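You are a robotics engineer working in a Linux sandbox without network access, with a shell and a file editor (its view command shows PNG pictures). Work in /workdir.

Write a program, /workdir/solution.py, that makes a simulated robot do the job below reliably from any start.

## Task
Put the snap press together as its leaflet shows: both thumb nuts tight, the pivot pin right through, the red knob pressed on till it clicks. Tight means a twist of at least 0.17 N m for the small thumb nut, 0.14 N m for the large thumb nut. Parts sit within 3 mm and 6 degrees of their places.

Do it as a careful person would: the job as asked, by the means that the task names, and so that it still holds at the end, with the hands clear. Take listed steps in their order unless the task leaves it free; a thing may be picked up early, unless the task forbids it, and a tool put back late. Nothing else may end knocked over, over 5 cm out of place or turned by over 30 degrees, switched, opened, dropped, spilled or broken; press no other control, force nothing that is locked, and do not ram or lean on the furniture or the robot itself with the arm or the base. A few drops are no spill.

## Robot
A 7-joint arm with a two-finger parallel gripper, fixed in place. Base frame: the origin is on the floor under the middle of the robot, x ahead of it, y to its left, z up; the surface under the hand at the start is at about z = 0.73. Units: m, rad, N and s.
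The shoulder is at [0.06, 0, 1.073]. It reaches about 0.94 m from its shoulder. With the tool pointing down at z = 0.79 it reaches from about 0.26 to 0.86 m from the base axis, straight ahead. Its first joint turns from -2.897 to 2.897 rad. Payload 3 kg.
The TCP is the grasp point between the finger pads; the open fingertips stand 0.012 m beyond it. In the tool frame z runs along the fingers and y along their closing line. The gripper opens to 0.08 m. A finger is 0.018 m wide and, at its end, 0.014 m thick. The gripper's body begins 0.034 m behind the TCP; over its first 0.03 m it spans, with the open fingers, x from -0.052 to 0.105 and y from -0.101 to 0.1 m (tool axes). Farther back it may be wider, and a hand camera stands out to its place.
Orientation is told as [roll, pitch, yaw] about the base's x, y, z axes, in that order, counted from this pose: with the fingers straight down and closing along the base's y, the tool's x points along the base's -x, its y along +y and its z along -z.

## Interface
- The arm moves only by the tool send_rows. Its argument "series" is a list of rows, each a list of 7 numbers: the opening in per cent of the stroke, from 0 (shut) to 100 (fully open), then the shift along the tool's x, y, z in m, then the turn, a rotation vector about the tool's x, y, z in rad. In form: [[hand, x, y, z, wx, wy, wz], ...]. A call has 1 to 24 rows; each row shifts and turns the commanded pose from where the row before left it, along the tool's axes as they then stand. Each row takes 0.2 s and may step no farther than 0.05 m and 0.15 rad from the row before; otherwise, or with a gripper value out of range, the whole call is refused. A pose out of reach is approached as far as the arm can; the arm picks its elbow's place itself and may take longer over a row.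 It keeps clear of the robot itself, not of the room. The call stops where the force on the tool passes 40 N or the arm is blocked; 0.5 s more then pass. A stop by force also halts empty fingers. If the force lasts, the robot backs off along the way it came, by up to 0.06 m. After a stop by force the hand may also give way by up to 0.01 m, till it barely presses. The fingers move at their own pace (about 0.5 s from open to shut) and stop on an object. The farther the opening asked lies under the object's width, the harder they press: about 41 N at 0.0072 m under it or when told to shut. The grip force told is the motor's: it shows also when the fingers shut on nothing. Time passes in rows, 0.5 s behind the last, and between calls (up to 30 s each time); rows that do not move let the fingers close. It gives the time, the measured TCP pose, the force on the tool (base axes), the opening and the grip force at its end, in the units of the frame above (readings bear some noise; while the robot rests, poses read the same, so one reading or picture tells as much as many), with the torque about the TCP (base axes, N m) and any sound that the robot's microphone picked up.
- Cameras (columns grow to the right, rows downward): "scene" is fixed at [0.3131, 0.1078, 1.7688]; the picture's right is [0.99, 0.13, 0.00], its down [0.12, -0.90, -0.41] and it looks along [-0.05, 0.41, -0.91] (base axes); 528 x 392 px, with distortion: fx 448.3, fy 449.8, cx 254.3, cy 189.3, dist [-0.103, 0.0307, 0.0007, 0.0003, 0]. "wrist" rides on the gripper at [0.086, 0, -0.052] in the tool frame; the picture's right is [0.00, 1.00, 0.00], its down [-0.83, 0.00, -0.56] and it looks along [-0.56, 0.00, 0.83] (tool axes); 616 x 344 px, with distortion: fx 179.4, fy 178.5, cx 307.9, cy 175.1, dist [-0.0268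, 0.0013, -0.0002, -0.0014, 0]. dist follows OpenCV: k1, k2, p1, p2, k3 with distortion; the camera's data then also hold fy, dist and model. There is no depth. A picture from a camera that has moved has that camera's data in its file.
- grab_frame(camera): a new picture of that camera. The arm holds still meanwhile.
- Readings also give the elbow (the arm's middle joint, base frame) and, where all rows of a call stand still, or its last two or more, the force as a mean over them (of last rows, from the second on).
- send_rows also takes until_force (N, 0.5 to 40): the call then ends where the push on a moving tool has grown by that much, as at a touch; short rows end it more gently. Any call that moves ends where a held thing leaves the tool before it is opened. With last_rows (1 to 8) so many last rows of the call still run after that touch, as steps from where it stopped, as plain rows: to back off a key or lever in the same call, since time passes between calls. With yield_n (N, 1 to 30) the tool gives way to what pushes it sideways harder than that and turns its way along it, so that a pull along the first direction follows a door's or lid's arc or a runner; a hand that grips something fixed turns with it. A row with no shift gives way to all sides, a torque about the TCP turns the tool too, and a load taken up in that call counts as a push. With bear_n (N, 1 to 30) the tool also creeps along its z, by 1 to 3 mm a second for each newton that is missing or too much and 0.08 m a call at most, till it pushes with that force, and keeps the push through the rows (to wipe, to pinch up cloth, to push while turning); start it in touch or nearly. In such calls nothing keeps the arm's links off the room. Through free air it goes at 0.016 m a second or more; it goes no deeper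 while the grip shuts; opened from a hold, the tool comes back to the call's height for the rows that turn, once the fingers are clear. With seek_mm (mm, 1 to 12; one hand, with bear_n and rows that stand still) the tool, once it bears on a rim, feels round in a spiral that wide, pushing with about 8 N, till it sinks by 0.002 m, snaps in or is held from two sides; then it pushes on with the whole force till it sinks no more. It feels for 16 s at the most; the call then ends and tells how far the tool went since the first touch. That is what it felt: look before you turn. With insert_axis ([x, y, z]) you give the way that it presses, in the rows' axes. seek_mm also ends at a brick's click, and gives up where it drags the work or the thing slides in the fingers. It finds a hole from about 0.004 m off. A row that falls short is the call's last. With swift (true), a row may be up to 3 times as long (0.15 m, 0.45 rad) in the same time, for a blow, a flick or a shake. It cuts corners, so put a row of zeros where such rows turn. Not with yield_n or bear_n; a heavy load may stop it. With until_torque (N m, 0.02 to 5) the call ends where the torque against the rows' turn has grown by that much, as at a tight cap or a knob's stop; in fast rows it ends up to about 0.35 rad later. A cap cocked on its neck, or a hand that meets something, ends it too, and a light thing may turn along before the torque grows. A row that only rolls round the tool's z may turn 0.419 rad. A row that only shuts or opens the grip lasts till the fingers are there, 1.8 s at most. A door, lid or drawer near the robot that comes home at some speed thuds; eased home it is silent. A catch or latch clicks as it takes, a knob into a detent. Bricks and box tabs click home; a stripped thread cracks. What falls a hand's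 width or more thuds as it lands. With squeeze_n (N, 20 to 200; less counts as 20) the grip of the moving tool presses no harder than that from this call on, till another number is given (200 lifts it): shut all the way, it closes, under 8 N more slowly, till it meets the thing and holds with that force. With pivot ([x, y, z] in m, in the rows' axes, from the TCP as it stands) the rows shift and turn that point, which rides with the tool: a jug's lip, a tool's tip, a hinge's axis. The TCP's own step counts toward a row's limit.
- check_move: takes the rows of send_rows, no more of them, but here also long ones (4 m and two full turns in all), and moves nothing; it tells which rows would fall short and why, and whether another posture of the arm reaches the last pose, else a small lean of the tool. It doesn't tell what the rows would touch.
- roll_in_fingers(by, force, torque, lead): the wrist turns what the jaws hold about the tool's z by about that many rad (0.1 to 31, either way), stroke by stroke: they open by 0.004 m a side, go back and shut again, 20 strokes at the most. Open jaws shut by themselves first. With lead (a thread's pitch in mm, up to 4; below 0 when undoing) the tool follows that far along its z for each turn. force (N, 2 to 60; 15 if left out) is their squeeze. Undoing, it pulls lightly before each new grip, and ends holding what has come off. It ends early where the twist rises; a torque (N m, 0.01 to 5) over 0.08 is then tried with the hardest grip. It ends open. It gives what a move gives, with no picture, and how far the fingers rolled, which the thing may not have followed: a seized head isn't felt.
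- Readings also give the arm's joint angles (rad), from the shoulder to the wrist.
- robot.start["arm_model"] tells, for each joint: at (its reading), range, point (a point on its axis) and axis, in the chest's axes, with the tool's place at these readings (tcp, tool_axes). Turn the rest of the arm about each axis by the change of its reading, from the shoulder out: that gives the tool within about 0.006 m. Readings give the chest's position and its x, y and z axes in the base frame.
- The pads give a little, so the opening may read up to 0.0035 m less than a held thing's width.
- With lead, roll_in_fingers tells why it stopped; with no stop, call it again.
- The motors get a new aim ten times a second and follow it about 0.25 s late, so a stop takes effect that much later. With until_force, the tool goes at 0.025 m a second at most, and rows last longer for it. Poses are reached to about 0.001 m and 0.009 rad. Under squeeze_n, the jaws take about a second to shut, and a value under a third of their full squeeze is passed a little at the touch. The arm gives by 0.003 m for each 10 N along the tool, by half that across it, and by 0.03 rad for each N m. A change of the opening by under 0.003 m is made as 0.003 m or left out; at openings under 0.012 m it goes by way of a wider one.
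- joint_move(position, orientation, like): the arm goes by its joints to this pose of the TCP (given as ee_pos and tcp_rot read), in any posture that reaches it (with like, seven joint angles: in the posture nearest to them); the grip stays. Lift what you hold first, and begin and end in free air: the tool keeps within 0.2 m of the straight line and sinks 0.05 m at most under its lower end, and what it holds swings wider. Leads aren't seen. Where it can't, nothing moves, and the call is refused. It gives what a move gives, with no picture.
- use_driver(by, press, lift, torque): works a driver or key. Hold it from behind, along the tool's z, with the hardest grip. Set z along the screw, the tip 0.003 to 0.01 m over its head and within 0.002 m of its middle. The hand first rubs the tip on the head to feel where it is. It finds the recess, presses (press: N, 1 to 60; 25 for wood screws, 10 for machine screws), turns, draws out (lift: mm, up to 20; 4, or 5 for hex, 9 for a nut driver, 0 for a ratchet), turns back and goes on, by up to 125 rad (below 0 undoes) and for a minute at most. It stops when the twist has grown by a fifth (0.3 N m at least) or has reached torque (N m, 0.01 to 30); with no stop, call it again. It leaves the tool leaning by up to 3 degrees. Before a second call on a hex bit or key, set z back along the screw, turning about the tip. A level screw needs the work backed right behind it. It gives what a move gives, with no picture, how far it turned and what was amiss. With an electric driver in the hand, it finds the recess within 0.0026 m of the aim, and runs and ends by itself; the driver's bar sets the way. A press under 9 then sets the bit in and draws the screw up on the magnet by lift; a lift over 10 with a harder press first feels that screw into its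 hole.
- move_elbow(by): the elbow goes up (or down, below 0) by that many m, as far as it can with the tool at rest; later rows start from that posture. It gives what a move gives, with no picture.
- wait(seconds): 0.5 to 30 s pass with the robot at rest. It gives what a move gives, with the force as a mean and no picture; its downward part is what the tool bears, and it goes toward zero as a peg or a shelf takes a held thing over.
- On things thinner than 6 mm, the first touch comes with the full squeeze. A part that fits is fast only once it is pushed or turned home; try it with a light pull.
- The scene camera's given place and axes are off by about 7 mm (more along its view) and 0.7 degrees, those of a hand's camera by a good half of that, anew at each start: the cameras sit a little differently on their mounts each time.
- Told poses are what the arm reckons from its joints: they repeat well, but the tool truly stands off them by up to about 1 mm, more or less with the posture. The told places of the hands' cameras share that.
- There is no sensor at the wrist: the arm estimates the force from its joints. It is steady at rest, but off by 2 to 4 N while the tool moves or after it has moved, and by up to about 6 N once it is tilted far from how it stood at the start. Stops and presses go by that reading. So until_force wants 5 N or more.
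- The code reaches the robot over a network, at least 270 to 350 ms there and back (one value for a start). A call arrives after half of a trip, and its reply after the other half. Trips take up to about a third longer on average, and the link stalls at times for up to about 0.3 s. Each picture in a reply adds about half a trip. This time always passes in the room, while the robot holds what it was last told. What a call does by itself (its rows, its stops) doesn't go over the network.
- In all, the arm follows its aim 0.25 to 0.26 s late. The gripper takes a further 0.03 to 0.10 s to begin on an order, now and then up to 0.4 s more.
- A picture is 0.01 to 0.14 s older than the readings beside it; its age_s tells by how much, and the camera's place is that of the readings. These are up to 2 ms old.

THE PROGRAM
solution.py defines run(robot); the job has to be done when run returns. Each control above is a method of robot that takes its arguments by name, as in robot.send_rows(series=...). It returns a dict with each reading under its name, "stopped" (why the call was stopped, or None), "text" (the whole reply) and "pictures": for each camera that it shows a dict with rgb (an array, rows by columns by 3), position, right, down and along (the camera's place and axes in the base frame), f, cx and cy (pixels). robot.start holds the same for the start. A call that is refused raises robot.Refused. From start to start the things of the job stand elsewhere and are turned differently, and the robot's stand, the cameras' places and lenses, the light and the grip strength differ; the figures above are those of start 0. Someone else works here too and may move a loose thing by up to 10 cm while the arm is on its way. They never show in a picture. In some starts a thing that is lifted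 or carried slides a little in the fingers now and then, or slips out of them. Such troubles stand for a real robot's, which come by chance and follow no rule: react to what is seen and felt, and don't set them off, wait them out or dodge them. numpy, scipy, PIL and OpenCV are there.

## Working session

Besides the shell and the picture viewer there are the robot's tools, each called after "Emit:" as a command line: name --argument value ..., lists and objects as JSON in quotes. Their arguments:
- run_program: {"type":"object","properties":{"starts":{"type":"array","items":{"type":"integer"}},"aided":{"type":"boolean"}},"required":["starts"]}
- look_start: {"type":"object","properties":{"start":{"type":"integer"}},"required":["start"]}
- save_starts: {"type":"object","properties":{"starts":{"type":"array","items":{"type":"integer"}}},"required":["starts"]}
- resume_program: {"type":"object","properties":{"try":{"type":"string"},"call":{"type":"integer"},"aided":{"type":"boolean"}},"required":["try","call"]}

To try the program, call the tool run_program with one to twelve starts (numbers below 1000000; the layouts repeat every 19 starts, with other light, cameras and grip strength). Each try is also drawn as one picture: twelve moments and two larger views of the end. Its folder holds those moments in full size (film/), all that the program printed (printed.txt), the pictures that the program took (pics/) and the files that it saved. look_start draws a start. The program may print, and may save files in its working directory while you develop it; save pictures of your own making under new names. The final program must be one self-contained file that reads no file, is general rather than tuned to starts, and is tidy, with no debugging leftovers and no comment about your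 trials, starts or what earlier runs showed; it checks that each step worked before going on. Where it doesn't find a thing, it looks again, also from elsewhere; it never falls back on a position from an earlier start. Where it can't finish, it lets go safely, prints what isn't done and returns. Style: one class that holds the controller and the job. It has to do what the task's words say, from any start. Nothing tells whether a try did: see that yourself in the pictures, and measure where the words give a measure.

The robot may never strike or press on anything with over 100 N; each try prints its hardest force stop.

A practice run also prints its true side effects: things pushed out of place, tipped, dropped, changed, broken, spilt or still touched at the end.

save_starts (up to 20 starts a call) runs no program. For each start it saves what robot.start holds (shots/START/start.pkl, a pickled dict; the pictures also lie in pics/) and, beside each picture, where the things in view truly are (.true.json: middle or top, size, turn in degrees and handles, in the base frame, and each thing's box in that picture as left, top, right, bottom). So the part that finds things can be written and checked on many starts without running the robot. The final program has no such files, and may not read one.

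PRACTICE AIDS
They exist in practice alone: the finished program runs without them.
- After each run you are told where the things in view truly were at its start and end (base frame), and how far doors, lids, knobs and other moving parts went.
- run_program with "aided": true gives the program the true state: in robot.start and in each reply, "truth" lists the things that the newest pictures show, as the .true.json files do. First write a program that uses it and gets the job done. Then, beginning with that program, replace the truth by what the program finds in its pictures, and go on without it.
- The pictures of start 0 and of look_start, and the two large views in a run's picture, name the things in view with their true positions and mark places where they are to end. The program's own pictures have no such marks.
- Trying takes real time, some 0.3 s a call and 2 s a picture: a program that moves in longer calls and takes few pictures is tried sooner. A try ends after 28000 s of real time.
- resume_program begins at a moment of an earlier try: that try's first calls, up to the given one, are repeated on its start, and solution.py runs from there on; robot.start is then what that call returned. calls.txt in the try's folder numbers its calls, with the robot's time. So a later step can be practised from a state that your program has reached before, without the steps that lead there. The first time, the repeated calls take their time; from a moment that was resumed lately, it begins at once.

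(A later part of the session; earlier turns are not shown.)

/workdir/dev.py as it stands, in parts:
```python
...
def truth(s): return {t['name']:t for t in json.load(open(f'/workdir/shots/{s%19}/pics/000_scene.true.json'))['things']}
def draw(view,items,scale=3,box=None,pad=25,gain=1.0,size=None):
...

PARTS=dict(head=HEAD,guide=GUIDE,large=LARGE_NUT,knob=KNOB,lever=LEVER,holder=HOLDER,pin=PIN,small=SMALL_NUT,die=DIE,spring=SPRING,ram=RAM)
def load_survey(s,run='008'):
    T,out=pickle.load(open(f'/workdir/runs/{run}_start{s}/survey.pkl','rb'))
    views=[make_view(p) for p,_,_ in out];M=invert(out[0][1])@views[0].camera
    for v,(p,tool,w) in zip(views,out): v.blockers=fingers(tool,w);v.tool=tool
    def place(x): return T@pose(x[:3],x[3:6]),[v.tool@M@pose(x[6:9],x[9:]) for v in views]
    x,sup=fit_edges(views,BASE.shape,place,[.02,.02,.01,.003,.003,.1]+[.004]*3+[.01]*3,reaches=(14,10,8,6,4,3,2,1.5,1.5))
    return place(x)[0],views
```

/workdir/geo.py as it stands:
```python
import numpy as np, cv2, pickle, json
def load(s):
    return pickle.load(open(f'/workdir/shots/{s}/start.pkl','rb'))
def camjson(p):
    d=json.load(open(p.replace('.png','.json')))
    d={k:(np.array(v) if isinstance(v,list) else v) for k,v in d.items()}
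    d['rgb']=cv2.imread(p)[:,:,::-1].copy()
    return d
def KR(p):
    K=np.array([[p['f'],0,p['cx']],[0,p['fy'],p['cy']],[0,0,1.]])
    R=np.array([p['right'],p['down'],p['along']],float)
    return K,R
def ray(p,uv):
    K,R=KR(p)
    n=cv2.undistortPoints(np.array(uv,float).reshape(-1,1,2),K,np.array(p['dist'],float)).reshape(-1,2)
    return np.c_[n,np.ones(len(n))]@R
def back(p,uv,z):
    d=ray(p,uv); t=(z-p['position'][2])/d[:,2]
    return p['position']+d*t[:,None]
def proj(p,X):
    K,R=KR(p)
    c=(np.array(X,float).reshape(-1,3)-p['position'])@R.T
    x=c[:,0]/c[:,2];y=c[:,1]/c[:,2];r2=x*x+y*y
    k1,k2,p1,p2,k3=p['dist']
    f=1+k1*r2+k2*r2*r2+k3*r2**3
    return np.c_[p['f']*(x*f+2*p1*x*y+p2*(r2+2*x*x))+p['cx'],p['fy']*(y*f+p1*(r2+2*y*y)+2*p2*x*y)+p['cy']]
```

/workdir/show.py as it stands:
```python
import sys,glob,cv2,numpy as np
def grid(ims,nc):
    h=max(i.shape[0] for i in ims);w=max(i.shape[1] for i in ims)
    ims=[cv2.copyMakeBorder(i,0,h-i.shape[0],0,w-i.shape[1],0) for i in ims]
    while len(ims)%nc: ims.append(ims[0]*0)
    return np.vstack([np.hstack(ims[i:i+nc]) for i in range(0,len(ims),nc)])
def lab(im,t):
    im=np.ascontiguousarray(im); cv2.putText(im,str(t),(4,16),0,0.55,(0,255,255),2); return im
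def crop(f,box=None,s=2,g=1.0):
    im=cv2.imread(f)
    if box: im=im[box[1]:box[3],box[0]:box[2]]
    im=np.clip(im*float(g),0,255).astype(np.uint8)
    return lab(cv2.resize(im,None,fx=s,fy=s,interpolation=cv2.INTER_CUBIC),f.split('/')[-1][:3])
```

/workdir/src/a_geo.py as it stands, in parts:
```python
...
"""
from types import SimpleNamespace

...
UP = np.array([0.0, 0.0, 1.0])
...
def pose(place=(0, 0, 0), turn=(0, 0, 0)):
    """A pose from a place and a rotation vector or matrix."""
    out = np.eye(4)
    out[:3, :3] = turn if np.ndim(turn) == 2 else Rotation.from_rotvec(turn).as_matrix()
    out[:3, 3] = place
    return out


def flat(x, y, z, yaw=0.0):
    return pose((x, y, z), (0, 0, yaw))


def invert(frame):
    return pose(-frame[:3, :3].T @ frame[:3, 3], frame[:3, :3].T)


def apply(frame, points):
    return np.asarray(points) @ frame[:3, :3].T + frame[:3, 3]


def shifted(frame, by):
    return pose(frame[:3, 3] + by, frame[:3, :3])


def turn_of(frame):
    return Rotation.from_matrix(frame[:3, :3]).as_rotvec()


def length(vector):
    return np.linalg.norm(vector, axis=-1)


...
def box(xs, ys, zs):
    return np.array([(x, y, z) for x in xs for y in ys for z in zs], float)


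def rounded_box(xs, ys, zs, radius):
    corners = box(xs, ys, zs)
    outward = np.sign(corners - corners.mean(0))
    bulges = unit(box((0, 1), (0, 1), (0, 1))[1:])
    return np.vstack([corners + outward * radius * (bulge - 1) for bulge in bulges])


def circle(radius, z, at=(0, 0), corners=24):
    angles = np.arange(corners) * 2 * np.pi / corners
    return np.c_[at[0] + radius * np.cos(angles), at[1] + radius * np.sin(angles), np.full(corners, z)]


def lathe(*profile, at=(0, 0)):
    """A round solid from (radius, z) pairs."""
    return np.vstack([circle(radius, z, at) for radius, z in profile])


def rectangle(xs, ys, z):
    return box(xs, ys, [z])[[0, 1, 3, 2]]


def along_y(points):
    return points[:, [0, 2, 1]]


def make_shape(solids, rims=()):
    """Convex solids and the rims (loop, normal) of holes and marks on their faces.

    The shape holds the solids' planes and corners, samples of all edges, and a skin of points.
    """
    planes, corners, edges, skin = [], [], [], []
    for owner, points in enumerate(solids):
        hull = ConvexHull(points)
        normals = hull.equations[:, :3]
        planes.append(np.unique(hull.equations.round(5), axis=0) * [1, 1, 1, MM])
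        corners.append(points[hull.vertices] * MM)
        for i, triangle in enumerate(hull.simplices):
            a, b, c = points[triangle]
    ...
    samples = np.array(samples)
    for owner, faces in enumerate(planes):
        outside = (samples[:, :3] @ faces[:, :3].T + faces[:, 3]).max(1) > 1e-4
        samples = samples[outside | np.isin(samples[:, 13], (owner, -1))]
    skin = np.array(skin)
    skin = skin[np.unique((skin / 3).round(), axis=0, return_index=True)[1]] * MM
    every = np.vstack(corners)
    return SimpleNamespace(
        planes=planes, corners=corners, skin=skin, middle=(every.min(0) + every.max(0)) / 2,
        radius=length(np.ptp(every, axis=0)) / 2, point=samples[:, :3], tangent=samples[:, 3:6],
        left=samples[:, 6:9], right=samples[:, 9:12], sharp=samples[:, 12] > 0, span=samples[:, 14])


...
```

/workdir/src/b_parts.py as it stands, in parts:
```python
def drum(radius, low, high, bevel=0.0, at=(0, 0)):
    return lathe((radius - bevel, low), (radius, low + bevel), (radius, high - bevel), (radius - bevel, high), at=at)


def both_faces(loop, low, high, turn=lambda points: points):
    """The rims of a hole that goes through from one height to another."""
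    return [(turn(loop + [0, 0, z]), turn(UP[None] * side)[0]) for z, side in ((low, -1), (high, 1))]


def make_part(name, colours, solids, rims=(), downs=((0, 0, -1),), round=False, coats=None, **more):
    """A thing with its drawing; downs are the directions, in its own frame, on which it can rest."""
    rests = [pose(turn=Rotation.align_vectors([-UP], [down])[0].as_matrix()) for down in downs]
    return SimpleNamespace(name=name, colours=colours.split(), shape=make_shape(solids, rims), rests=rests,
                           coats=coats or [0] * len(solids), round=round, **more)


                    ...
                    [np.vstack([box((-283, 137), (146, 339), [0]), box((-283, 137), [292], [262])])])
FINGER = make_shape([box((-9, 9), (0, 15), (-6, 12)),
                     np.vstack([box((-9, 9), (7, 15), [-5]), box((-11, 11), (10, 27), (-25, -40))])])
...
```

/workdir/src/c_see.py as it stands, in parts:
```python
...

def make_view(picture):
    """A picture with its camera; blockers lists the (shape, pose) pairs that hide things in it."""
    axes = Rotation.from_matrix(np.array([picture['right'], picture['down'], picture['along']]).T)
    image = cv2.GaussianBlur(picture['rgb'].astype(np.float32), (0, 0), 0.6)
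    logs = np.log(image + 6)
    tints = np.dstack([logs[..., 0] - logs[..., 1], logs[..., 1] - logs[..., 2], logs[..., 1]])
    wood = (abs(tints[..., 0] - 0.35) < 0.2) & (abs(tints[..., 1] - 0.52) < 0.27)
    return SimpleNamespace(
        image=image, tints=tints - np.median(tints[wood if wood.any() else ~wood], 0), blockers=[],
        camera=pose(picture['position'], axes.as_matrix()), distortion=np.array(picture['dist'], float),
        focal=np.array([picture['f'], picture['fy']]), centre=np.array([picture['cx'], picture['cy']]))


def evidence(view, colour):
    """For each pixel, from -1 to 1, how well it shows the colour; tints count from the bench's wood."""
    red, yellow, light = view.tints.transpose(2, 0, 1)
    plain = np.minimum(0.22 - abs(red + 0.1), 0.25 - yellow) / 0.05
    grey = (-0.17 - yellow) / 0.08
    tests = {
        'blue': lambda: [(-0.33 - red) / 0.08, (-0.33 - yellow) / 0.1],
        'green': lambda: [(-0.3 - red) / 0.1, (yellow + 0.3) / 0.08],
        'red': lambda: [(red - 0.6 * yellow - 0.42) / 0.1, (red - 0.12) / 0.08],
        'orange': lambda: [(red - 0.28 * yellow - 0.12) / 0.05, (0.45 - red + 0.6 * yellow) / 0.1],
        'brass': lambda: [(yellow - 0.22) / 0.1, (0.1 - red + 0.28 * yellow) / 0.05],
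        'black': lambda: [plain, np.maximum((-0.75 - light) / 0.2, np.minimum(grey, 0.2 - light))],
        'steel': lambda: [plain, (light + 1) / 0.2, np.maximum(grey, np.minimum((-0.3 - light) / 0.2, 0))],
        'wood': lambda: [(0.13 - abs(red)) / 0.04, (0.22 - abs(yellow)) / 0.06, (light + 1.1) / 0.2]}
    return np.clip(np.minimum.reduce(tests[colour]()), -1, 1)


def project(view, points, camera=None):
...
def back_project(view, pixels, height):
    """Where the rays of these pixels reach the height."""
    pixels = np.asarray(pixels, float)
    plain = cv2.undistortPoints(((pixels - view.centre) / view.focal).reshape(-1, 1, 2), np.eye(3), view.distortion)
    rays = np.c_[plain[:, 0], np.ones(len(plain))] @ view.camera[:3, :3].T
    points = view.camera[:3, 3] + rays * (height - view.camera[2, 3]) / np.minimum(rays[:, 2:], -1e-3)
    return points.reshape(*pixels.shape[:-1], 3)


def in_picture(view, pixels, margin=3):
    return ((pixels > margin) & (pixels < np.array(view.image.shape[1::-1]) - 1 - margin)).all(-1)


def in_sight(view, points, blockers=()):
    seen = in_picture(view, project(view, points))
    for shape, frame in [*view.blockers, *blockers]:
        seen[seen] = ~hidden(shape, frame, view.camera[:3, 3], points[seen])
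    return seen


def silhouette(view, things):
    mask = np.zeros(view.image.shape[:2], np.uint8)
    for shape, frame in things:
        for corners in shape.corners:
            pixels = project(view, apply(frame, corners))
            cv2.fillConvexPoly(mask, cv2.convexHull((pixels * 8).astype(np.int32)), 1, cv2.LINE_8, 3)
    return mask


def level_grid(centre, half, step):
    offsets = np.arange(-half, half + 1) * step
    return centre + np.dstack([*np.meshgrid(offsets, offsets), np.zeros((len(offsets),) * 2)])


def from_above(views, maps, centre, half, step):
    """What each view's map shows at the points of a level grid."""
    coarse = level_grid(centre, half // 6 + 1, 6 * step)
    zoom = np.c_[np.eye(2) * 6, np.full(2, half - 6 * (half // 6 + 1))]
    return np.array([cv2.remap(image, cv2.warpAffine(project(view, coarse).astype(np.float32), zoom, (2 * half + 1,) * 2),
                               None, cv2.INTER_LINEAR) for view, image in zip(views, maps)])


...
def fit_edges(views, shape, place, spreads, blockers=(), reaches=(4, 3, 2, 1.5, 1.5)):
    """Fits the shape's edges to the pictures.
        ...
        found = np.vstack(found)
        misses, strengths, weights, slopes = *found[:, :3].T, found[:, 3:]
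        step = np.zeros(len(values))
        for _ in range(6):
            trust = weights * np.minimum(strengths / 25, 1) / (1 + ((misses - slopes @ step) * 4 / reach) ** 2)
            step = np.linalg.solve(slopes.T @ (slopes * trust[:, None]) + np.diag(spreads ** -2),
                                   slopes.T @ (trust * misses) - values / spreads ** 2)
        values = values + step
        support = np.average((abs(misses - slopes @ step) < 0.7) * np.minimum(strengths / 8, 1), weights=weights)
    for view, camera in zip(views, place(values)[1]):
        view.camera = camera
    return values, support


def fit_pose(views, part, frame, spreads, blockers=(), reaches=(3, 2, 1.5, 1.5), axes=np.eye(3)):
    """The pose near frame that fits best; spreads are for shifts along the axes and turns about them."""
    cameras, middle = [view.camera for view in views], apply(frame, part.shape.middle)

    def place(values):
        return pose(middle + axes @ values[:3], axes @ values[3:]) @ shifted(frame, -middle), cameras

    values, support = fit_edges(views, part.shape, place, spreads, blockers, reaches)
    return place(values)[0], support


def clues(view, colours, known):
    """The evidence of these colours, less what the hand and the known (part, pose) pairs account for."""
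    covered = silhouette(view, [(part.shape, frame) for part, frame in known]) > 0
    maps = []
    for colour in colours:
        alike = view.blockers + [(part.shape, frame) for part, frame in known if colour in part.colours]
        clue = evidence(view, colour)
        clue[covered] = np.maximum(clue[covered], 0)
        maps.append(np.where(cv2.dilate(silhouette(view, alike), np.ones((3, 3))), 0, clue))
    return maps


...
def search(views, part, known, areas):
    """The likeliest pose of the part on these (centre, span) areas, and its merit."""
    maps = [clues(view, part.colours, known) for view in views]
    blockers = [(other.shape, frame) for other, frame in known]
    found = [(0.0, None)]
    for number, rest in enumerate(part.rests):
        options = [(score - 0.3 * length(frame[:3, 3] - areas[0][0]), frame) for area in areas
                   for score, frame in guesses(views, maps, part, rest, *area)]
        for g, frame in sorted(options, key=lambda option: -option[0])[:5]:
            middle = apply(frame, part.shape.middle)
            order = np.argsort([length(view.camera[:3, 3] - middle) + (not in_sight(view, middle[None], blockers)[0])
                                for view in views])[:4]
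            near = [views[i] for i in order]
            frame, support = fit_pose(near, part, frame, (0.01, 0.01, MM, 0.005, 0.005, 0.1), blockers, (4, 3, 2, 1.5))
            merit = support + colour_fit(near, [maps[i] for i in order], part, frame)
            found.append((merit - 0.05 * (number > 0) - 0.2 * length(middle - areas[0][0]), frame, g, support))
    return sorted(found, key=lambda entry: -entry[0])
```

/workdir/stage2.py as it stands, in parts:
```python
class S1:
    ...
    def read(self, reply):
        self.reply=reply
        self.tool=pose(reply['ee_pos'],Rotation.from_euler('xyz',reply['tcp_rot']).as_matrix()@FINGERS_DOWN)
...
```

View /workdir/v/a.png

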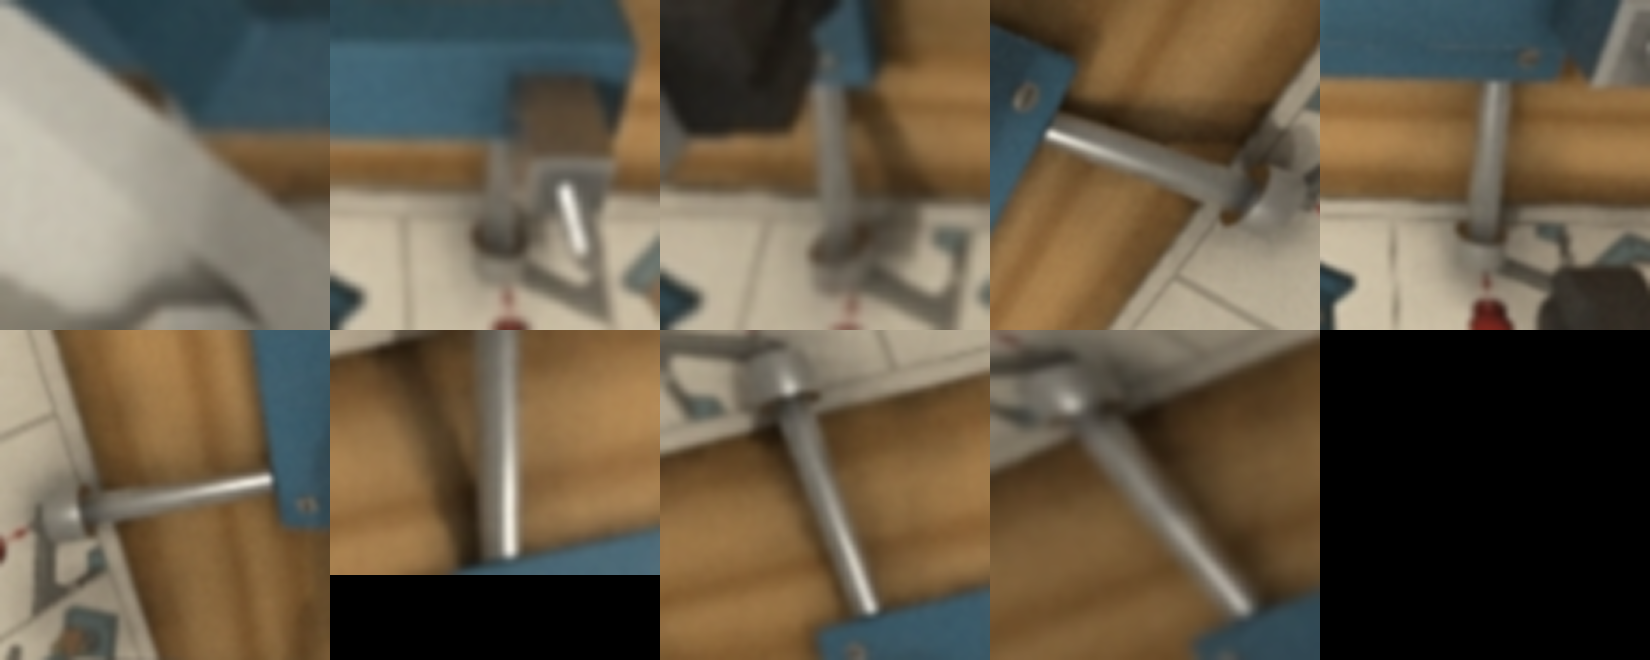

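```bash
cd /workdir && python - <<'EOF'
s=open('src/c_see.py').read()
a=s.index('def silhouette');b=s.index('def level_grid')
s=s[:a]+'''def silhouette(view, things, colour=None):
    """A mask of the (part, pose) pairs, or of their solids of one colour."""
    mask = np.zeros(view.image.shape[:2], np.uint8)
    for part, frame in things:
        for corners, coat in zip(part.corners, part.coats):
            if colour is None or coat in (colour, 'any'):
                pixels = project(view, apply(frame, corners))
                cv2.fillConvexPoly(mask, cv2.convexHull((pixels * 8).astype(np.int32)), 1, cv2.LINE_8, 3)
    return mask


def grown(mask, by):
    return cv2.dilate(mask, np.ones((2 * by + 1, 2 * by + 1)))


'''+s[b:]
s=s[:s.index('def fit_pose')]+'''def fit_pose(views, part, frame, spreads, known=(), reaches=(3, 2, 1.5, 1.5), axes=np.eye(3)):
    """The pose near frame that fits best; spreads are for shifts along the axes and turns about them."""
    cameras, middle = [view.camera for view in views], apply(frame, part.middle)

    def place(values):
        return pose(middle + axes @ values[:3], axes @ values[3:]) @ shifted(frame, -middle), cameras

    values, support = fit_edges(views, part, place, spreads, known, reaches)
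    return place(values)[0], support


def clues(view, part, known):
    """The evidence of the part's colours, less what the hand and the known things account for."""
    covered, maps = silhouette(view, known) > 0, {}
    for colour in set(part.coats):
        clue = evidence(view, colour)
        clue[covered] = np.maximum(clue[covered], 0)
        alike = silhouette(view, view.blockers + known, 'steel' if colour == 'mirror' else colour)
        maps[colour] = np.where(grown(alike, 1), 0, clue)
    return maps


def colour_fit(views, maps, part, frame):
    """How much of the silhouette shows the part's colours, less how much of its border does."""
    sums, areas = np.zeros(2), np.full(2, 20.0)
    for view, colours in zip(views, maps):
        shown = np.max([np.where(silhouette(view, [(part, frame)], colour), clue, -2) for colour, clue in colours.items()], 0)
        inner = np.uint8(shown > -2)
        around = grown(inner, 4) > grown(inner, 1)
        sums += shown[inner > 0].sum(), np.maximum(colours[part.coats[0]][around], 0).sum()
        areas += abs(shown[inner > 0]).sum(), around.sum()
    return (sums / areas) @ [1, -1]


def resting(part, rest, spot, yaw):
    """The part's pose in one of its rests, with its middle over the spot on the ground."""
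    frame = flat(0, 0, 0, yaw) @ rest
    lowest = apply(frame, np.vstack(part.corners))[:, 2].min()
    return shifted(frame, spot - np.append(apply(frame, part.middle)[:2], lowest))


def guesses(views, maps, part, rest, centre, span):
    """Poses in this rest on the ground round the centre whose slices agree best with the views' colours."""
    step = np.clip(part.radius / 15, 0.0025, 0.005)
    half, size = int(span / step), int(part.radius / step) + 4
    frame = resting(part, rest, np.zeros(3), 0.0)
    layers = []
    for height in apply(frame, np.vstack(part.corners))[:, 2].max() * np.array([0.25, 0.55, 0.93]):
        points = apply(invert(frame), level_grid(height * UP, size, step))
        inside = np.array([(points @ faces[:, :3].T + faces[:, 3]).max(-1) < step / 4 for faces in part.planes])
        for colour in maps[0]:
            inner = np.float32(inside[part.coats == colour].any(0))
            if inner.any():
                votes = from_above(views, [each[colour] for each in maps], centre + height * UP, half + size, step)
                votes = np.minimum(votes, 2 * votes)
                border = grown(inner, 3) - grown(inner, 1)
                layers.append((votes.sum(0) / (abs(votes).sum(0) + 0.7), inner - border * inner.sum() / border.sum() / 2))
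    area = sum((stamp > 0).sum() for _, stamp in layers)
    best, turned = np.full((2, 2 * half + 1, 2 * half + 1), -1.0)
    for yaw in [0.0] if part.round and abs(rest[2, 2]) > 0.99 else np.arange(0, 2 * np.pi, 1.6 * step / part.radius):
        turn = cv2.getRotationMatrix2D((size, size), -np.degrees(yaw), 1)
        scores = sum(cv2.matchTemplate(level, cv2.warpAffine(stamp, turn, stamp.shape), cv2.TM_CCORR)
                     for level, stamp in layers) / area
        turned[scores > best], best = yaw, np.maximum(best, scores)
    peaks = (best == grown(best, 2)) & (best > 0.3)
    return [(score, resting(part, rest, spot, yaw))
            for score, spot, yaw in zip(best[peaks], level_grid(centre, half, step)[peaks], turned[peaks])]


def search(views, part, known, areas):
    """The likeliest pose of the part on these (centre, span) areas, and its merit."""
    maps = [clues(view, part, known) for view in views]
    found = [(0.0, None)]
    for number, rest in enumerate(part.rests):
        options = [(score - 0.4 * length(frame[:3, 3] - areas[0][0]), frame) for area in areas
                   for score, frame in guesses(views, maps, part, rest, *area)]
        for score, frame in sorted(options, key=lambda option: -option[0])[:4]:
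            middle = apply(frame, part.middle)
            order = np.argsort([length(view.camera[:3, 3] - middle) + (not in_sight(view, middle[None], known)[0])
                                for view in views])[:4]
            near, tip = [views[i] for i in order], 0.1 if number else 0.005
            frame, support = fit_pose(near, part, frame, (0.01, 0.01, 0.003, tip, tip, 0.1), known, (5, 4, 3, 2, 1.5))
            merit = score + support + colour_fit(near, [maps[i] for i in order], part, frame)
            found.append((merit - 0.1 * (number > 0), frame, score, support))
    return sorted(found, key=lambda entry: -entry[0])


def strange_things(views, known, centre):
    """Points that no view shows as bare bench and that the known things don't explain."""
    maps = [np.where(grown(silhouette(view, view.blockers + known), 3), 0, -evidence(view, 'wood')) for view in views]
    points = []
    for height in np.arange(0.008, 0.12, 0.012):
        votes = from_above(views, maps, centre + height * UP, 75, 0.008)
        points.append(level_grid(centre + height * UP, 75, 0.008)[(votes.sum(0) > 2.2) & (votes.min(0) > -0.5)])
    return np.vstack(points)
'''
s=s.replace("""        'steel': lambda: [plain, (light + 1) / 0.2, np.maximum(grey, np.minimum((-0.3 - light) / 0.2, 0))],
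""","""        'steel': lambda: [plain, (light + 1) / 0.2, np.maximum(grey, np.minimum((-0.3 - light) / 0.2, 0))],
        'mirror': lambda: [plain, (light + 1.2) / 0.2, np.maximum(grey, np.minimum((-0.2 - light) / 0.2, 0.5))],
""")
s=s.replace("support = np.average((abs(misses - slopes @ step) < 0.7) * np.minimum(strengths / 8, 1), weights=weights)","support = weights @ ((abs(misses - slopes @ step) < 0.7) * np.minimum(strengths / 8, 1)) / (weights.sum() + 8)")
s=s.replace('shape.','part.').replace('(shape,','(part,').replace(' shape,',' part,').replace("shape's","part's").replace('image.part','image.shape').replace('pixels.part','pixels.shape').replace("for shape, frame","for part, frame")
open('src/c_see.py','w').write(s)

s=open('src/a_geo.py').read()
s=s.replace('''def make_shape(solids, rims=()):
    """Convex solids and the rims (loop, normal) of holes and marks on their faces.

    The shape holds the solids' planes and corners, samples of all edges, and a skin of points.
    """''','''def make_shape(coats, solids, rims=()):
    """Convex solids with their colours, and the rims (loop, normal) of holes and marks on their faces.

    The shape holds the solids' planes and corners, samples of all edges, and a skin of points.
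    """''').replace("planes=planes, corners=corners, skin=skin,","coats=np.resize(coats.split(), len(solids)), planes=planes, corners=corners, skin=skin,\n       ")
open('src/a_geo.py','w').write(s)

s=open('src/b_parts.py').read()
s=s[:s.index('def make_part')]+'''def make_part(name, shape, downs=((0, 0, -1),), round=False, **more):
    """A shape with the directions, in its own frame, on which it can rest; a round one is so about z."""
    rests = [pose(turn=Rotation.align_vectors([-UP], [down])[0].as_matrix()) for down in downs]
    return SimpleNamespace(name=name, rests=rests, round=round, **vars(shape), **more)


ROUND_RESTS = (0, 0, -1), (1, 0, 0), (0, 0, 1)
BASE = make_part('base', make_shape(
    'blue blue blue steel steel steel steel',
    [rounded_box((-150, 50), (-50, 80), (-2, 14), 3), rounded_box((-140.3, -47.1), (-20, 20), (5, 80), 3),
     drum(23.7, 10, 18.4), box((-123.8, -63.3), (-20.2, -19), (38, 60.5)),
     np.vstack([box((-126, -104), (-11, 11), (79, 104.7)), box((-123.2, -106.8), (-8.2, 8.2), [107.5])]),
     lathe((4, 95), (4, 123.3), (2, 125.3), at=(-115, 0)), lathe((3, 10), (3, 39.5), (1, 41.5), at=(0, 56))],
    [(circle(19.1, 18.4), UP)]))
LEAFLET = make_part('leaflet', make_shape(
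    'any', [np.vstack([box((-283, 137), (146, 339), [0]), box((-283, 137), [292], [262])])]))
FINGER = make_shape('any', [box((-9, 9), (0, 15), (-6, 12)),
                            np.vstack([box((-9, 9), (7, 15), [-5]), box((-11, 11), (10, 27), (-25, -40))])])

HOLDER = make_part('die holder', make_shape('black', [drum(18, 0, 18)], [(circle(7.4, 18), UP)]), ROUND_RESTS, True)
DIE = make_part('lower die', make_shape('brass', [drum(7, 0, 22, 1)]), ROUND_RESTS[:2], True)
GUIDE = make_part('hem guide', make_shape(
    'orange', [box((-26, 26), (-25.7, -18.3), (0, 25.7)), box((-15, 15), (-20, 16), (0, 12))],
    both_faces(circle(3.5, 0), 0, 12)), [(0, 0, -1), (0, -1, 0), (0, 0.371, 0.929)])
SMALL_NUT = make_part('small thumb nut', make_shape(
    'brass', [drum(12.4, 3, 18), drum(8, 0, 4)], both_faces(circle(3.2, 0), 0, 18)), ROUND_RESTS, True)
HEAD = make_part('press head', make_shape(
    'blue', [box((-140, 20), (-18, 18), (0, 28)), box((-76, -47), (-18, -7.6), (20, 88)),
             box((-76, -47), (7.6, 18), (20, 88))],
    both_faces(circle(6.25, 0), 0, 28) + both_faces(rectangle((-126.2, -103.8), (-11.2, 11.2), 0), 0, 28)
    + both_faces(circle(4.3, 0, (-60, 76)), -18, 18, along_y)), [(0, 0, -1), (0, 1, 0), (0, -1, 0)])
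LARGE_NUT = make_part('large thumb nut', make_shape(
    'green', [drum(16.8, 3, 18), drum(10, 0, 4)], both_faces(circle(4, 0), 0, 18)), ROUND_RESTS, True)
SPRING = make_part('return spring', make_shape('steel', [drum(9.2, 0, 25.8, 0.6)]), ROUND_RESTS[:2], True)
RAM = make_part('press ram', make_shape(
    'steel mirror mirror', [drum(11, 81, 84), drum(11, 72, 84), lathe((5, 0), (6, 1), (6, 74))]),
    [(0, 0, -1), (0.9975, 0, -0.07), (0.95, 0, -0.31), (0, 0, 1)], True)
LEVER = make_part('press lever', make_shape(
    'black black steel',
    [np.vstack([along_y(drum(10, -7, 7, at=(0, 10))), box([75], (-7, 7), [0]), box([88], (-7, 7), (13, 20))]),
     box((80, 160), (-7, 7), (13, 20)), drum(4, 15, 30.5, at=(148, 0))],
    both_faces(circle(4.25, 0, (0, 10)), -7, 7, along_y)), [(0, 0, -1), (0, 1, 0), (0, -1, 0)])
PIN = make_part('pivot pin', make_shape(
    'brass steel', [drum(10, -17.5, 0, 1), lathe((3.7, -1), (3.7, 41), (1.5, 44))]), [(1, 0, 0), (0, 0, -1)], True)
KNOB = make_part('palm knob', make_shape(
    'red', [drum(12.7, 0, 16), lathe((16.8, 14.6), (16.8, 22.1), (15.8, 24.5), (13.6, 25.5))]), ROUND_RESTS, True)
'''
s=s.replace("'steel mirror mirror', [drum(11, 81, 84), drum(11, 72, 84), lathe","'steel mirror', [drum(11, 72, 84), lathe")
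open('src/b_parts.py','w').write(s)
s=open('dev.py').read()
s=s.replace("make_shape([","make_shape('any',[").replace('BASE.shape','BASE').replace("spring=SPRING,ram=RAM","ram=RAM,spring=SPRING")
open('dev.py','w').write(s)
EOF
grep -n "shape" src/c_see.py | head -20
cat > t5.py <<'EOF'
exec(open('dev.py').read())
for s in map(int,sys.argv[1:]):
    F,views=load_survey(s);tr=truth(s)
    L,sup=fit_pose(views,LEAFLET,F,(.02,.02,1e-5,1e-5,1e-5,.05),[(BASE,F)],(12,8,5,3,2));D=invert(F)@L
    print(s,'leaflet',D[:3,3]*1000,np.degrees(turn_of(D))[2].round(1),'%.2f'%sup)
    known=[(BASE,F),(LEAFLET,L)]
    for k,P in PARTS.items():
        areas=[(apply(F,(-.05,-.05,0)),.46)]
        if k=='pin': areas.append((apply(F,(-.05,-.05,.02)),.46))
        if k=='ram': areas.append((apply(F,(-.05,.015,.014)),.1))
        t=time.time();r=search(views,P,known,areas)
        txt=[];last=None
        for m,f,*g in r:
            if f is None: continue
            d=length(apply(f,P.middle)-tr[P.name]['centre'])*1000
            if len(txt)==0 or (len(txt)==1 and abs(d-last)>12): txt.append('%.2f g%.2f s%.2f d%.0f t%.0f'%(m,*g,d,np.degrees(np.arccos(f[2,2]))));last=d
        if k in('ram','spring','head','pin') or r[0][0]<2.2 or ' d0 ' not in txt[0] and ' d1 ' not in txt[0]: print(s,k,' | '.join(txt),'%.1fs'%(time.time()-t))
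        if r[0][0]>1.5: known.append((P,r[0][1]))
    C=apply(invert(F),strange_things(views,known,apply(F,(-.05,-.05,0))))
    im=np.zeros((400,600,3),np.uint8)
    for P,f in known:
        for p in apply(invert(F)@f,P.skin): cv2.circle(im,(int(325+p[0]*500),int(175-p[1]*500)),1,(90,60,0),-1)
    for p in C: cv2.circle(im,(int(325+p[0]*500),int(175-p[1]*500)),2,(0,int(255-p[2]*2100),255),-1)
    cv2.imwrite(f'v/h{s}.png',lab(im,s));pickle.dump((F,views,[(P.name,f) for P,f in known],C),open(f'fit{s}.pkl','wb'))
EOF
python t5.py 0 3 4 > o1.txt & python t5.py 9 13 17 > o2.txt; wait; sort -s -k2,2 o1.txt o2.txt; python -c "
from show import *
cv2.imwrite('v/a.png',grid([cv2.imread(f'v/h{s}.png') for s in (0,3,4,9,13,17)],3))"
```

```text
49:    plain = cv2.undistortPoints(((pixels - view.centre) / view.focal).reshape(-1, 1, 2), np.eye(3), view.distortion)
52:    return points.reshape(*pixels.shape[:-1], 3)
56:    return ((pixels > margin) & (pixels < np.array(view.image.shape[1::-1]) - 1 - margin)).all(-1)
68:    mask = np.zeros(view.image.shape[:2], np.uint8)
218:        scores = sum(cv2.matchTemplate(level, cv2.warpAffine(stamp, turn, stamp.shape), cv2.TM_CCORR)
4 die 2.53 g1.02 s0.69 d2 t0 | 1.18 g0.35 s0.29 d252 t0 1.7s
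0 head 2.38 g0.92 s0.63 d1 t0 | 1.39 g0.70 s0.39 d38 t88 3.0s
3 head 2.16 g0.93 s0.66 d2 t0 | 0.92 g0.64 s0.27 d37 t86 1.8s
4 head 2.63 g0.95 s0.87 d1 t0 | 1.54 g0.69 s0.38 d41 t84 2.1s
9 head 2.30 g0.89 s0.66 d1 t0 | 1.39 g0.65 s0.36 d42 t88 2.0s
13 head 2.63 g0.99 s0.86 d1 t0 | 1.54 g0.72 s0.41 d41 t88 1.9s
17 head 2.40 g1.01 s0.69 d1 t1 | 1.23 g0.72 s0.28 d44 t94 1.9s
3 knob 2.46 g0.98 s0.83 d2 t0 | -0.20 g0.32 s0.42 d229 t163 1.5s
9 large 1.81 g0.70 s0.84 d0 t0 | 0.93 g0.53 s0.37 d13 t86 1.3s
0 leaflet [11.9   8.89  0.02] -1.6 0.52
3 leaflet [ 6.06 -0.46  0.01] 2.7 0.39
4 leaflet [9.84 7.91 0.01] -0.4 0.62
9 leaflet [7.   3.32 0.  ] 2.4 0.60
13 leaflet [-1.76  4.74  0.  ] -0.2 0.52
17 leaflet [2.13 4.45 0.01] -0.1 0.55
0 pin 2.43 g0.86 s0.73 d2 t90 | 1.39 g0.69 s0.27 d411 t90 3.9s
3 pin 2.36 g0.84 s0.69 d2 t90 | 1.39 g0.61 s0.33 d360 t90 3.6s
4 pin 2.48 g0.86 s0.80 d1 t90 | 1.45 g0.75 s0.36 d502 t3 4.9s
9 pin 2.45 g0.84 s0.76 d1 t90 | 1.68 g0.75 s0.46 d335 t90 4.0s
13 pin 2.55 g0.88 s0.80 d1 t90 | 1.26 g0.62 s0.42 d31 t1 3.5s
17 pin 2.49 g0.85 s0.79 d1 t90 | 1.39 g0.84 s0.27 d371 t2 5.3s
0 ram 1.97 g0.68 s0.57 d407 t84 | 1.83 g0.64 s0.53 d331 t82 5.8s
3 ram 2.64 g0.99 s0.83 d1 t0 | 1.89 g0.59 s0.66 d209 t90 6.9s
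4 ram 2.52 g0.73 s0.82 d1 t0 | 1.86 g0.59 s0.66 d176 t92 6.3s
9 ram 2.68 g0.97 s0.86 d0 t0 | 1.93 g0.59 s0.59 d172 t92 6.0s
13 ram 2.35 g0.75 s0.91 d1 t0 | 2.02 g0.79 s0.62 d222 t84 5.9s
17 ram 2.62 g0.93 s0.84 d1 t0 | 1.85 g0.64 s0.53 d87 t91 6.3s
0 spring 2.64 g1.00 s0.75 d2 t0 | 1.87 g0.70 s0.44 d218 t0 2.2s
3 spring 2.15 g0.74 s0.72 d385 t89 | 1.87 g0.70 s0.51 d114 t90 2.2s
4 spring 2.44 g0.92 s0.64 d2 t0 | 2.22 g0.77 s0.79 d54 t90 2.9s
9 spring 2.48 g0.96 s0.63 d1 t0 | 2.32 g0.81 s0.81 d156 t87 2.2s
13 spring 2.52 g0.89 s0.75 d2 t0 | 2.14 g0.88 s0.61 d189 t91 2.2s
17 spring 2.45 g0.89 s0.71 d3 t0 | 2.24 g0.79 s0.71 d88 t89 2.3s
```

View /workdir/v/a.png

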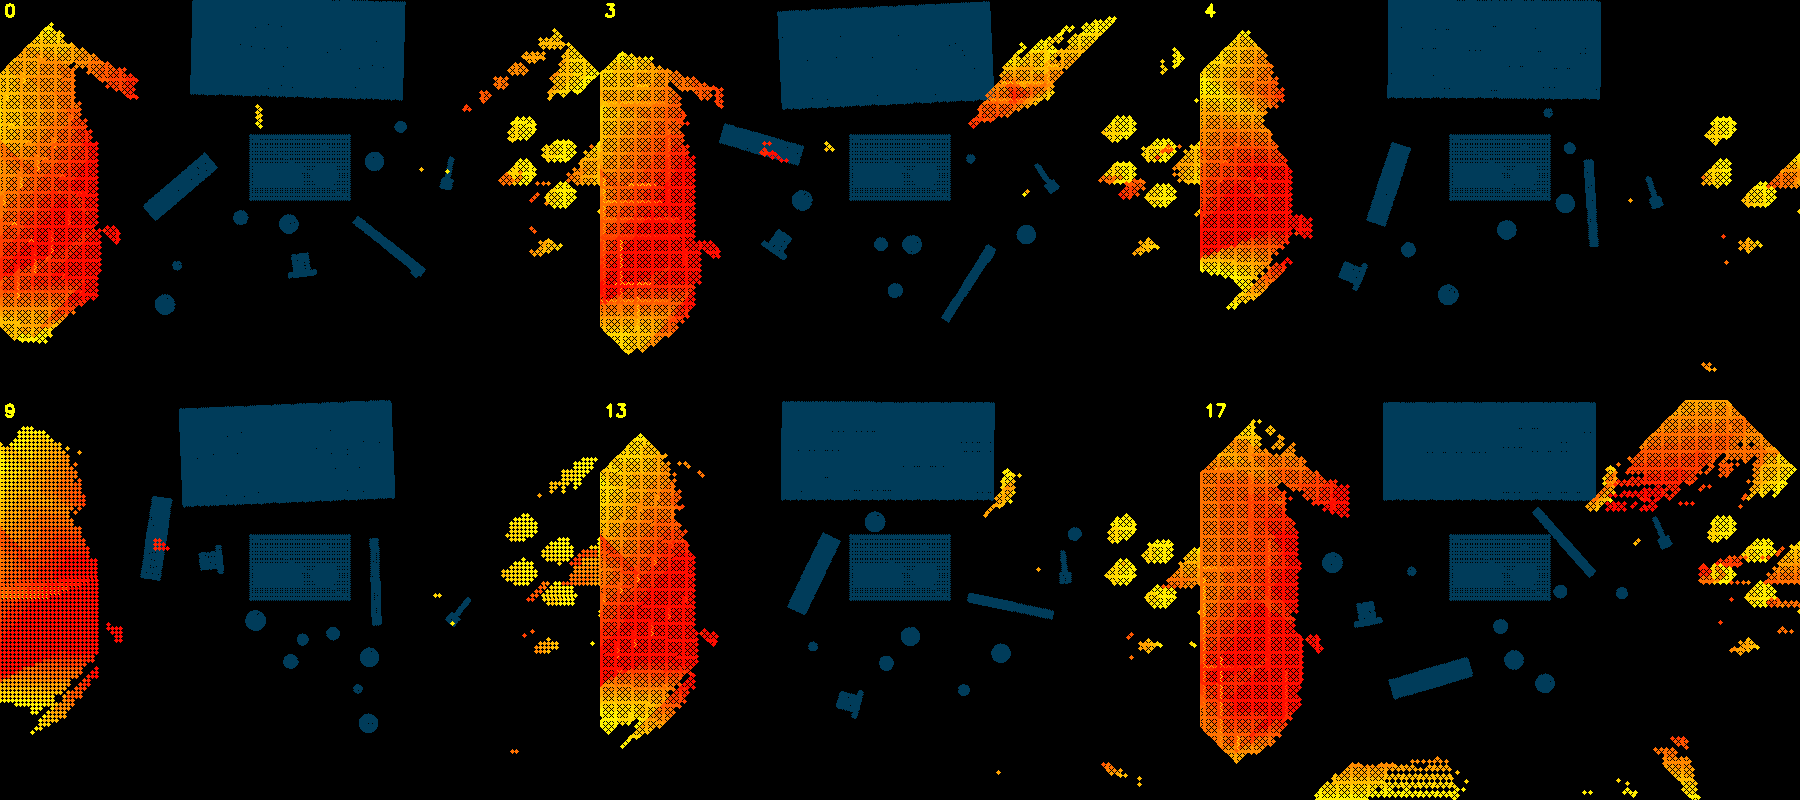

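```bash
cd /workdir && python - <<'EOF'
s=open('src/c_see.py').read()
s=s.replace('''        for score, frame in sorted(options, key=lambda option: -option[0])[:4]:
''','''        options.sort(key=lambda option: -option[0])
        for score, frame in islice((option for option in options if not sunk_in(part, option[1], known)), 4):
''')
s=s.replace('''    points = []
    for height in np.arange(0.008, 0.12, 0.012):''','''    points, standing = [], True
    for height in np.arange(0.005, 0.08, 0.012):''').replace('''        points.append(level_grid(centre + height * UP, 75, 0.008)[(votes.sum(0) > 2.2) & (votes.min(0) > -0.5)])''','''        standing = standing & (votes.sum(0) > 2.2) & (votes.min(0) > -0.5)
        points.append(level_grid(centre + height * UP, 75, 0.008)[standing])''')
s=s.replace('''def search(''','''def sunk_in(part, frame, known):
    """Whether the part would reach well into one of the known things."""
    for other, place in known:
        points = apply(invert(place) @ frame, part.skin[::5])
        if any(((points @ faces[:, :3].T + faces[:, 3]).max(1) < -0.004).mean() > 0.05 for faces in other.planes):
            return True
    return False


def search(''')
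open('src/c_see.py','w').write(s)
s=open('src/a_geo.py').read()
s=s.replace("from types import","from itertools import islice\nfrom types import")
open('src/a_geo.py','w').write(s)
EOF
cat > t6.py <<'EOF'
exec(open('dev.py').read())
by={P.name:P for P in [*PARTS.values(),BASE,LEAFLET]};t=[]
for s,P in ((0,RAM),(3,SPRING),(9,SPRING),(13,RAM)):
    F,views,known,C=pickle.load(open(f'fit{s}.pkl','rb'));known=[(by[n],f) for n,f in known if n not in(P.name,SPRING.name)]
    r=search(views,P,known,[(apply(F,(-.05,-.05,0)),.46)]);c=np.array(truth(s)[P.name]['centre'])
    for m,f,*g in r[:4]:
        print(s,'%.2f'%m,np.array(g),apply(invert(F)@f,P.middle)*1000,length(apply(f,P.middle)-c).round(3))
        vs=sorted([v for v in views if in_sight(v,apply(f,P.middle)[None],known)[0]],key=lambda v:length(v.camera[:3,3]-apply(f,P.middle)))
        t.append(draw(vs[0],[(P,f)],size=220,pad=12,gain=1.3) if vs else np.zeros((9,9,3),np.uint8))
    vs=sorted([v for v in views if in_picture(v,project(v,c))],key=lambda v:length(v.camera[:3,3]-c))
    for v in vs[:4]:
        p=project(v,c).astype(int);b=(max(p[0]-35,0),max(p[1]-35,0),p[0]+35,p[1]+35)
        im=draw(v,[],box=b,size=220);cl=clues(v,P,known)[P.coats[-1]][b[1]:b[3],b[0]:b[2]]
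        cl=cv2.resize(((cl+1)*127).astype(np.uint8),im.shape[1::-1]);im[...,2]=im[...,2]//2+cl//2;t.append(im)
cv2.imwrite('v/a.png',grid(t,8))
EOF
python t6.py
```

```text
0 1.83 [0.64 0.53] [  98.95 -117.96   17.35] 0.331
0 1.78 [0.52 0.43] [-98.87 146.2    6.03] 0.042
0 1.77 [0.66 0.39] [ 113.69 -130.79    9.63] 0.35
0 1.72 [0.42 0.59] [-298.6    -7.85   40.91] 0.213
3 2.15 [0.74 0.72] [ 125.56 -157.96    7.77] 0.385
3 1.80 [0.57 0.59] [-193.83   55.23   10.12] 0.003
3 1.78 [0.65 0.45] [152.19 153.56  13.21] 0.361
3 1.48 [0.66 0.41] [-199.27   56.39   10.47] 0.006
9 2.48 [0.96 0.63] [ -44.65 -129.17   11.04] 0.001
9 2.32 [0.81 0.81] [105.04 -84.21   7.26] 0.156
9 1.79 [0.86 0.46] [ -48.65 -125.43   12.02] 0.006
9 1.72 [0.65 0.49] [104.07  -1.55   9.25] 0.196
13 2.35 [0.75 0.91] [299.48  81.92  41.31] 0.001
13 1.83 [0.77 0.45] [194.61 -68.71   5.73] 0.186
13 1.79 [0.7  0.43] [158.12 -60.74  20.78] 0.201
13 1.76 [0.43 0.55] [-178.52   75.23    2.82] 0.48
```

View /workdir/v/a.png

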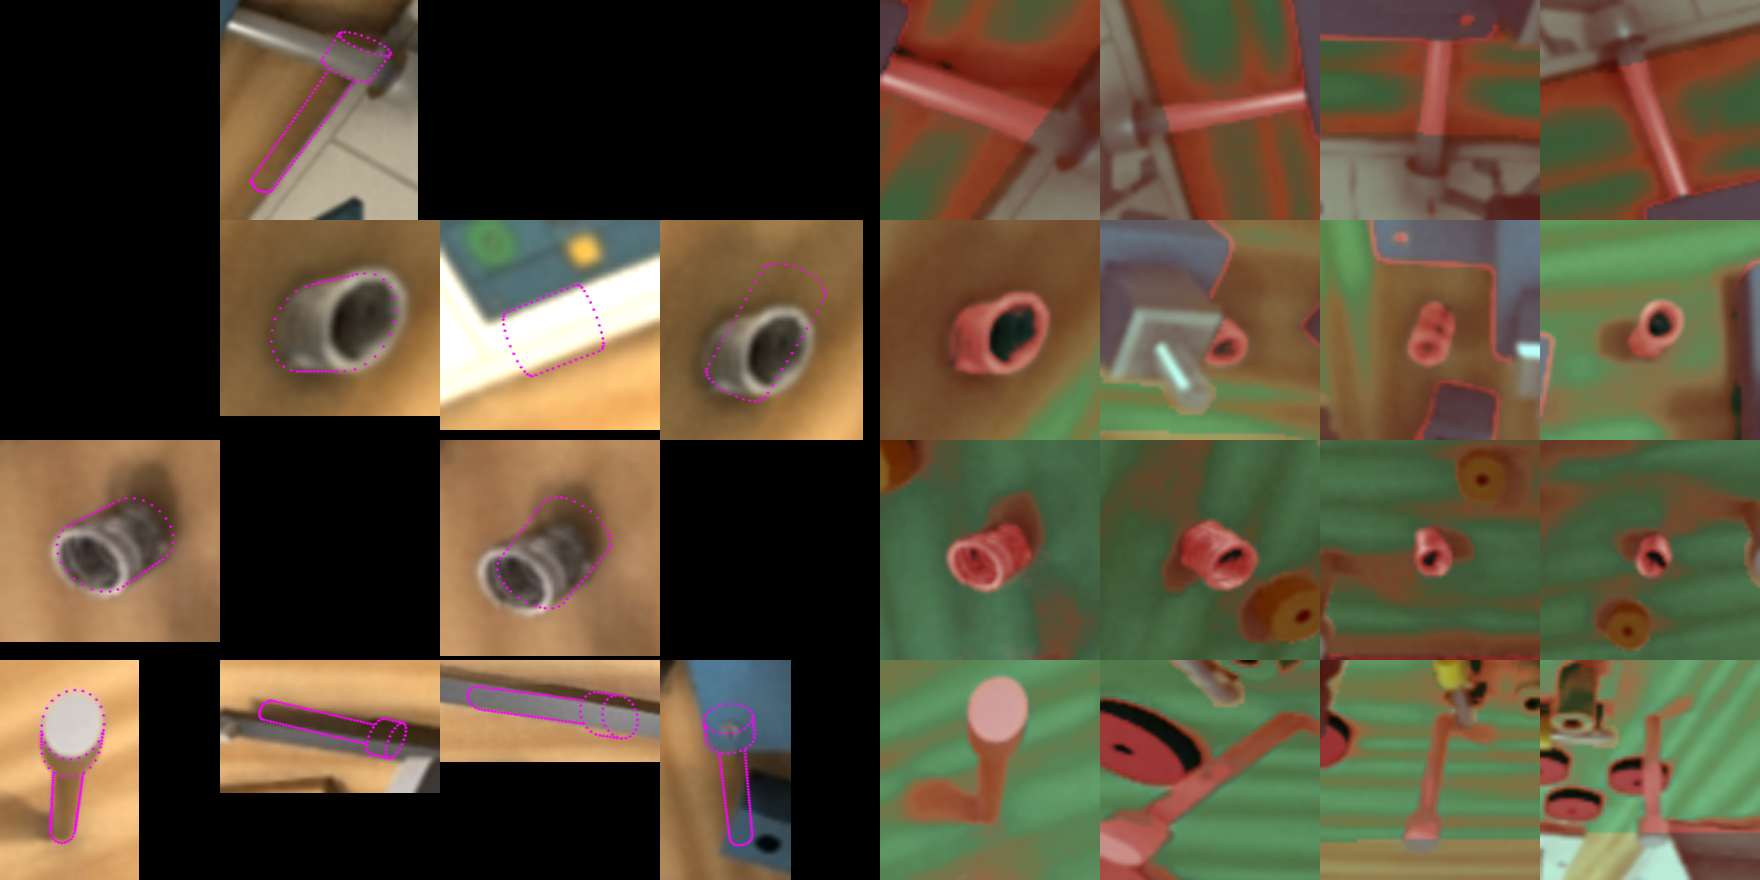

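```bash
cd /workdir && python - <<'EOF'
s=open('src/c_see.py').read()
s=s.replace('''def silhouette(view, things, colour=None):
    """A mask of the (part, pose) pairs, or of their solids of one colour."""''','''def silhouette(view, things, colours=None):
    """A mask of the (part, pose) pairs, or of their solids with one of these colours."""''')
s=s.replace("if colour is None or coat in (colour, 'any'):","if colours is None or coat in ('any', *colours):")
s=s.replace("'steel' if colour == 'mirror' else colour)","GREYS if colour in GREYS else [colour])")
s=s.replace("[(part, frame)], colour), clue, -2)","[(part, frame)], [colour]), clue, -2)")
s=s.replace("'steel': lambda: [plain, (light + 1) / 0.2, np","'steel': lambda: [plain, np")
s=s.replace("def make_view","GREYS = 'black', 'steel', 'mirror'\n\n\ndef make_view",1)
s=s.replace('''            near, tip = [views[i] for i in order], 0.1 if number else 0.005
            frame, support = fit_pose(near, part, frame, (0.01, 0.01, 0.003, tip, tip, 0.1), known, (5, 4, 3, 2, 1.5))
''','''            near = [views[i] for i in order]
            reaches = (5, 4, 3, 2, 1.5) if part.radius > 0.04 else (2, 2, 1.5)
            frame, support = fit_pose(near, part, frame, LOOSE if number else SEATED, known, reaches)
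''')
s=s.replace("GREYS = 'black', 'steel', 'mirror'\n","GREYS = 'black', 'steel', 'mirror'\nSEATED = 0.005, 0.005, 0.0002, 0.002, 0.002, 0.1\nLOOSE = 0.005, 0.005, 0.002, 0.05, 0.05, 0.1\n")
open('src/c_see.py','w').write(s)
s=open('src/b_parts.py').read()
s=s.replace("make_shape('steel', [drum(9.2, 0, 25.8, 0.6)]), ROUND","make_shape(\n    'steel', [drum(9.3, 0, 25.8, 0.6)], both_faces(circle(7.4, 0), 0, 25.8)), ROUND")
s=s.replace("box((-283, 137), (146, 339), [0]), box((-283, 137), [292], [262])","box((-280, 147), (148, 341), [0]), box((-280, 147), [294], [262])")
open('src/b_parts.py','w').write(s)
EOF
sed -i 's/apply(F,(-.05,-.05,0)),.46/apply(F,(-.05,-.05,-.0005)),.46/' t5.py t6.py; python t5.py 0 3 4 > o1.txt & python t5.py 9 13 17 > o2.txt; wait; sort -s -k2,2 o1.txt o2.txt | grep -v pin
```

```text
0 head 2.37 g0.92 s0.63 d1 t0 | 1.40 g0.71 s0.39 d38 t88 3.1s
3 head 2.15 g0.92 s0.66 d1 t0 | 0.93 g0.64 s0.28 d38 t86 2.0s
4 head 2.62 g0.94 s0.87 d1 t0 | 1.55 g0.69 s0.38 d41 t84 2.2s
9 head 2.29 g0.89 s0.66 d1 t0 | 1.39 g0.66 s0.35 d42 t88 1.9s
13 head 2.63 g0.99 s0.86 d1 t0 | 1.54 g0.72 s0.40 d41 t88 1.9s
17 head 2.40 g1.01 s0.69 d2 t0 | 1.23 g0.72 s0.28 d44 t93 2.2s
3 holder 2.83 g1.06 s0.85 d2 t0 | 1.42 g0.59 s0.35 d705 t178 2.7s
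17 holder 2.66 g0.96 s0.92 d2 t0 | 1.50 g0.64 s0.26 d772 t0 2.3s
9 large 1.79 g0.69 s0.84 d0 t0 1.1s
0 leaflet [6.02 7.07 0.01] -1.6 0.59
3 leaflet [-3.84 -2.91 -0.01] 2.7 0.38
4 leaflet [5.33 5.83 0.01] -0.5 0.67
9 leaflet [2.48 1.05 0.  ] 2.3 0.68
13 leaflet [-1.4  2.8  0. ] -0.1 0.47
17 leaflet [-7.11  2.48 -0.01] -0.1 0.56
13 lever 2.56 g1.01 s0.85 d2 t0 | 1.61 g0.39 s0.44 d737 t95 4.0s
0 ram 1.83 g0.58 s0.43 d42 t81 | 1.74 g0.41 s0.59 d216 t179 6.2s
3 ram 2.63 g0.98 s0.83 d1 t0 | 1.76 g0.58 s0.33 d191 t85 6.4s
4 ram 2.57 g0.72 s0.88 d1 t0 | 1.67 g0.60 s0.38 d135 t84 7.1s
9 ram 2.68 g0.97 s0.86 d0 t0 | 1.81 g0.49 s0.46 d169 t86 7.2s
13 ram 2.33 g0.75 s0.91 d1 t0 | 1.45 g0.45 s0.30 d437 t174 6.9s
17 ram 2.61 g0.92 s0.83 d1 t0 | 1.63 g0.48 s0.40 d285 t88 6.0s
0 spring 2.64 g1.01 s0.72 d1 t0 | 1.75 g0.73 s0.33 d285 t89 1.9s
3 spring 2.48 g0.75 s0.75 d1 t0 | 1.72 g0.66 s0.44 d364 t90 2.0s
4 spring 2.63 g0.99 s0.68 d1 t0 | 1.55 g0.58 s0.36 d406 t91 2.2s
9 spring 2.76 g1.07 s0.72 d0 t0 | 1.39 g0.57 s0.40 d455 t90 2.0s
13 spring 2.72 g0.99 s0.78 d2 t0 | 1.79 g0.68 s0.47 d396 t88 2.0s
17 spring 2.68 g1.02 s0.73 d1 t0 | 1.75 g0.66 s0.46 d197 t90 1.9s
```

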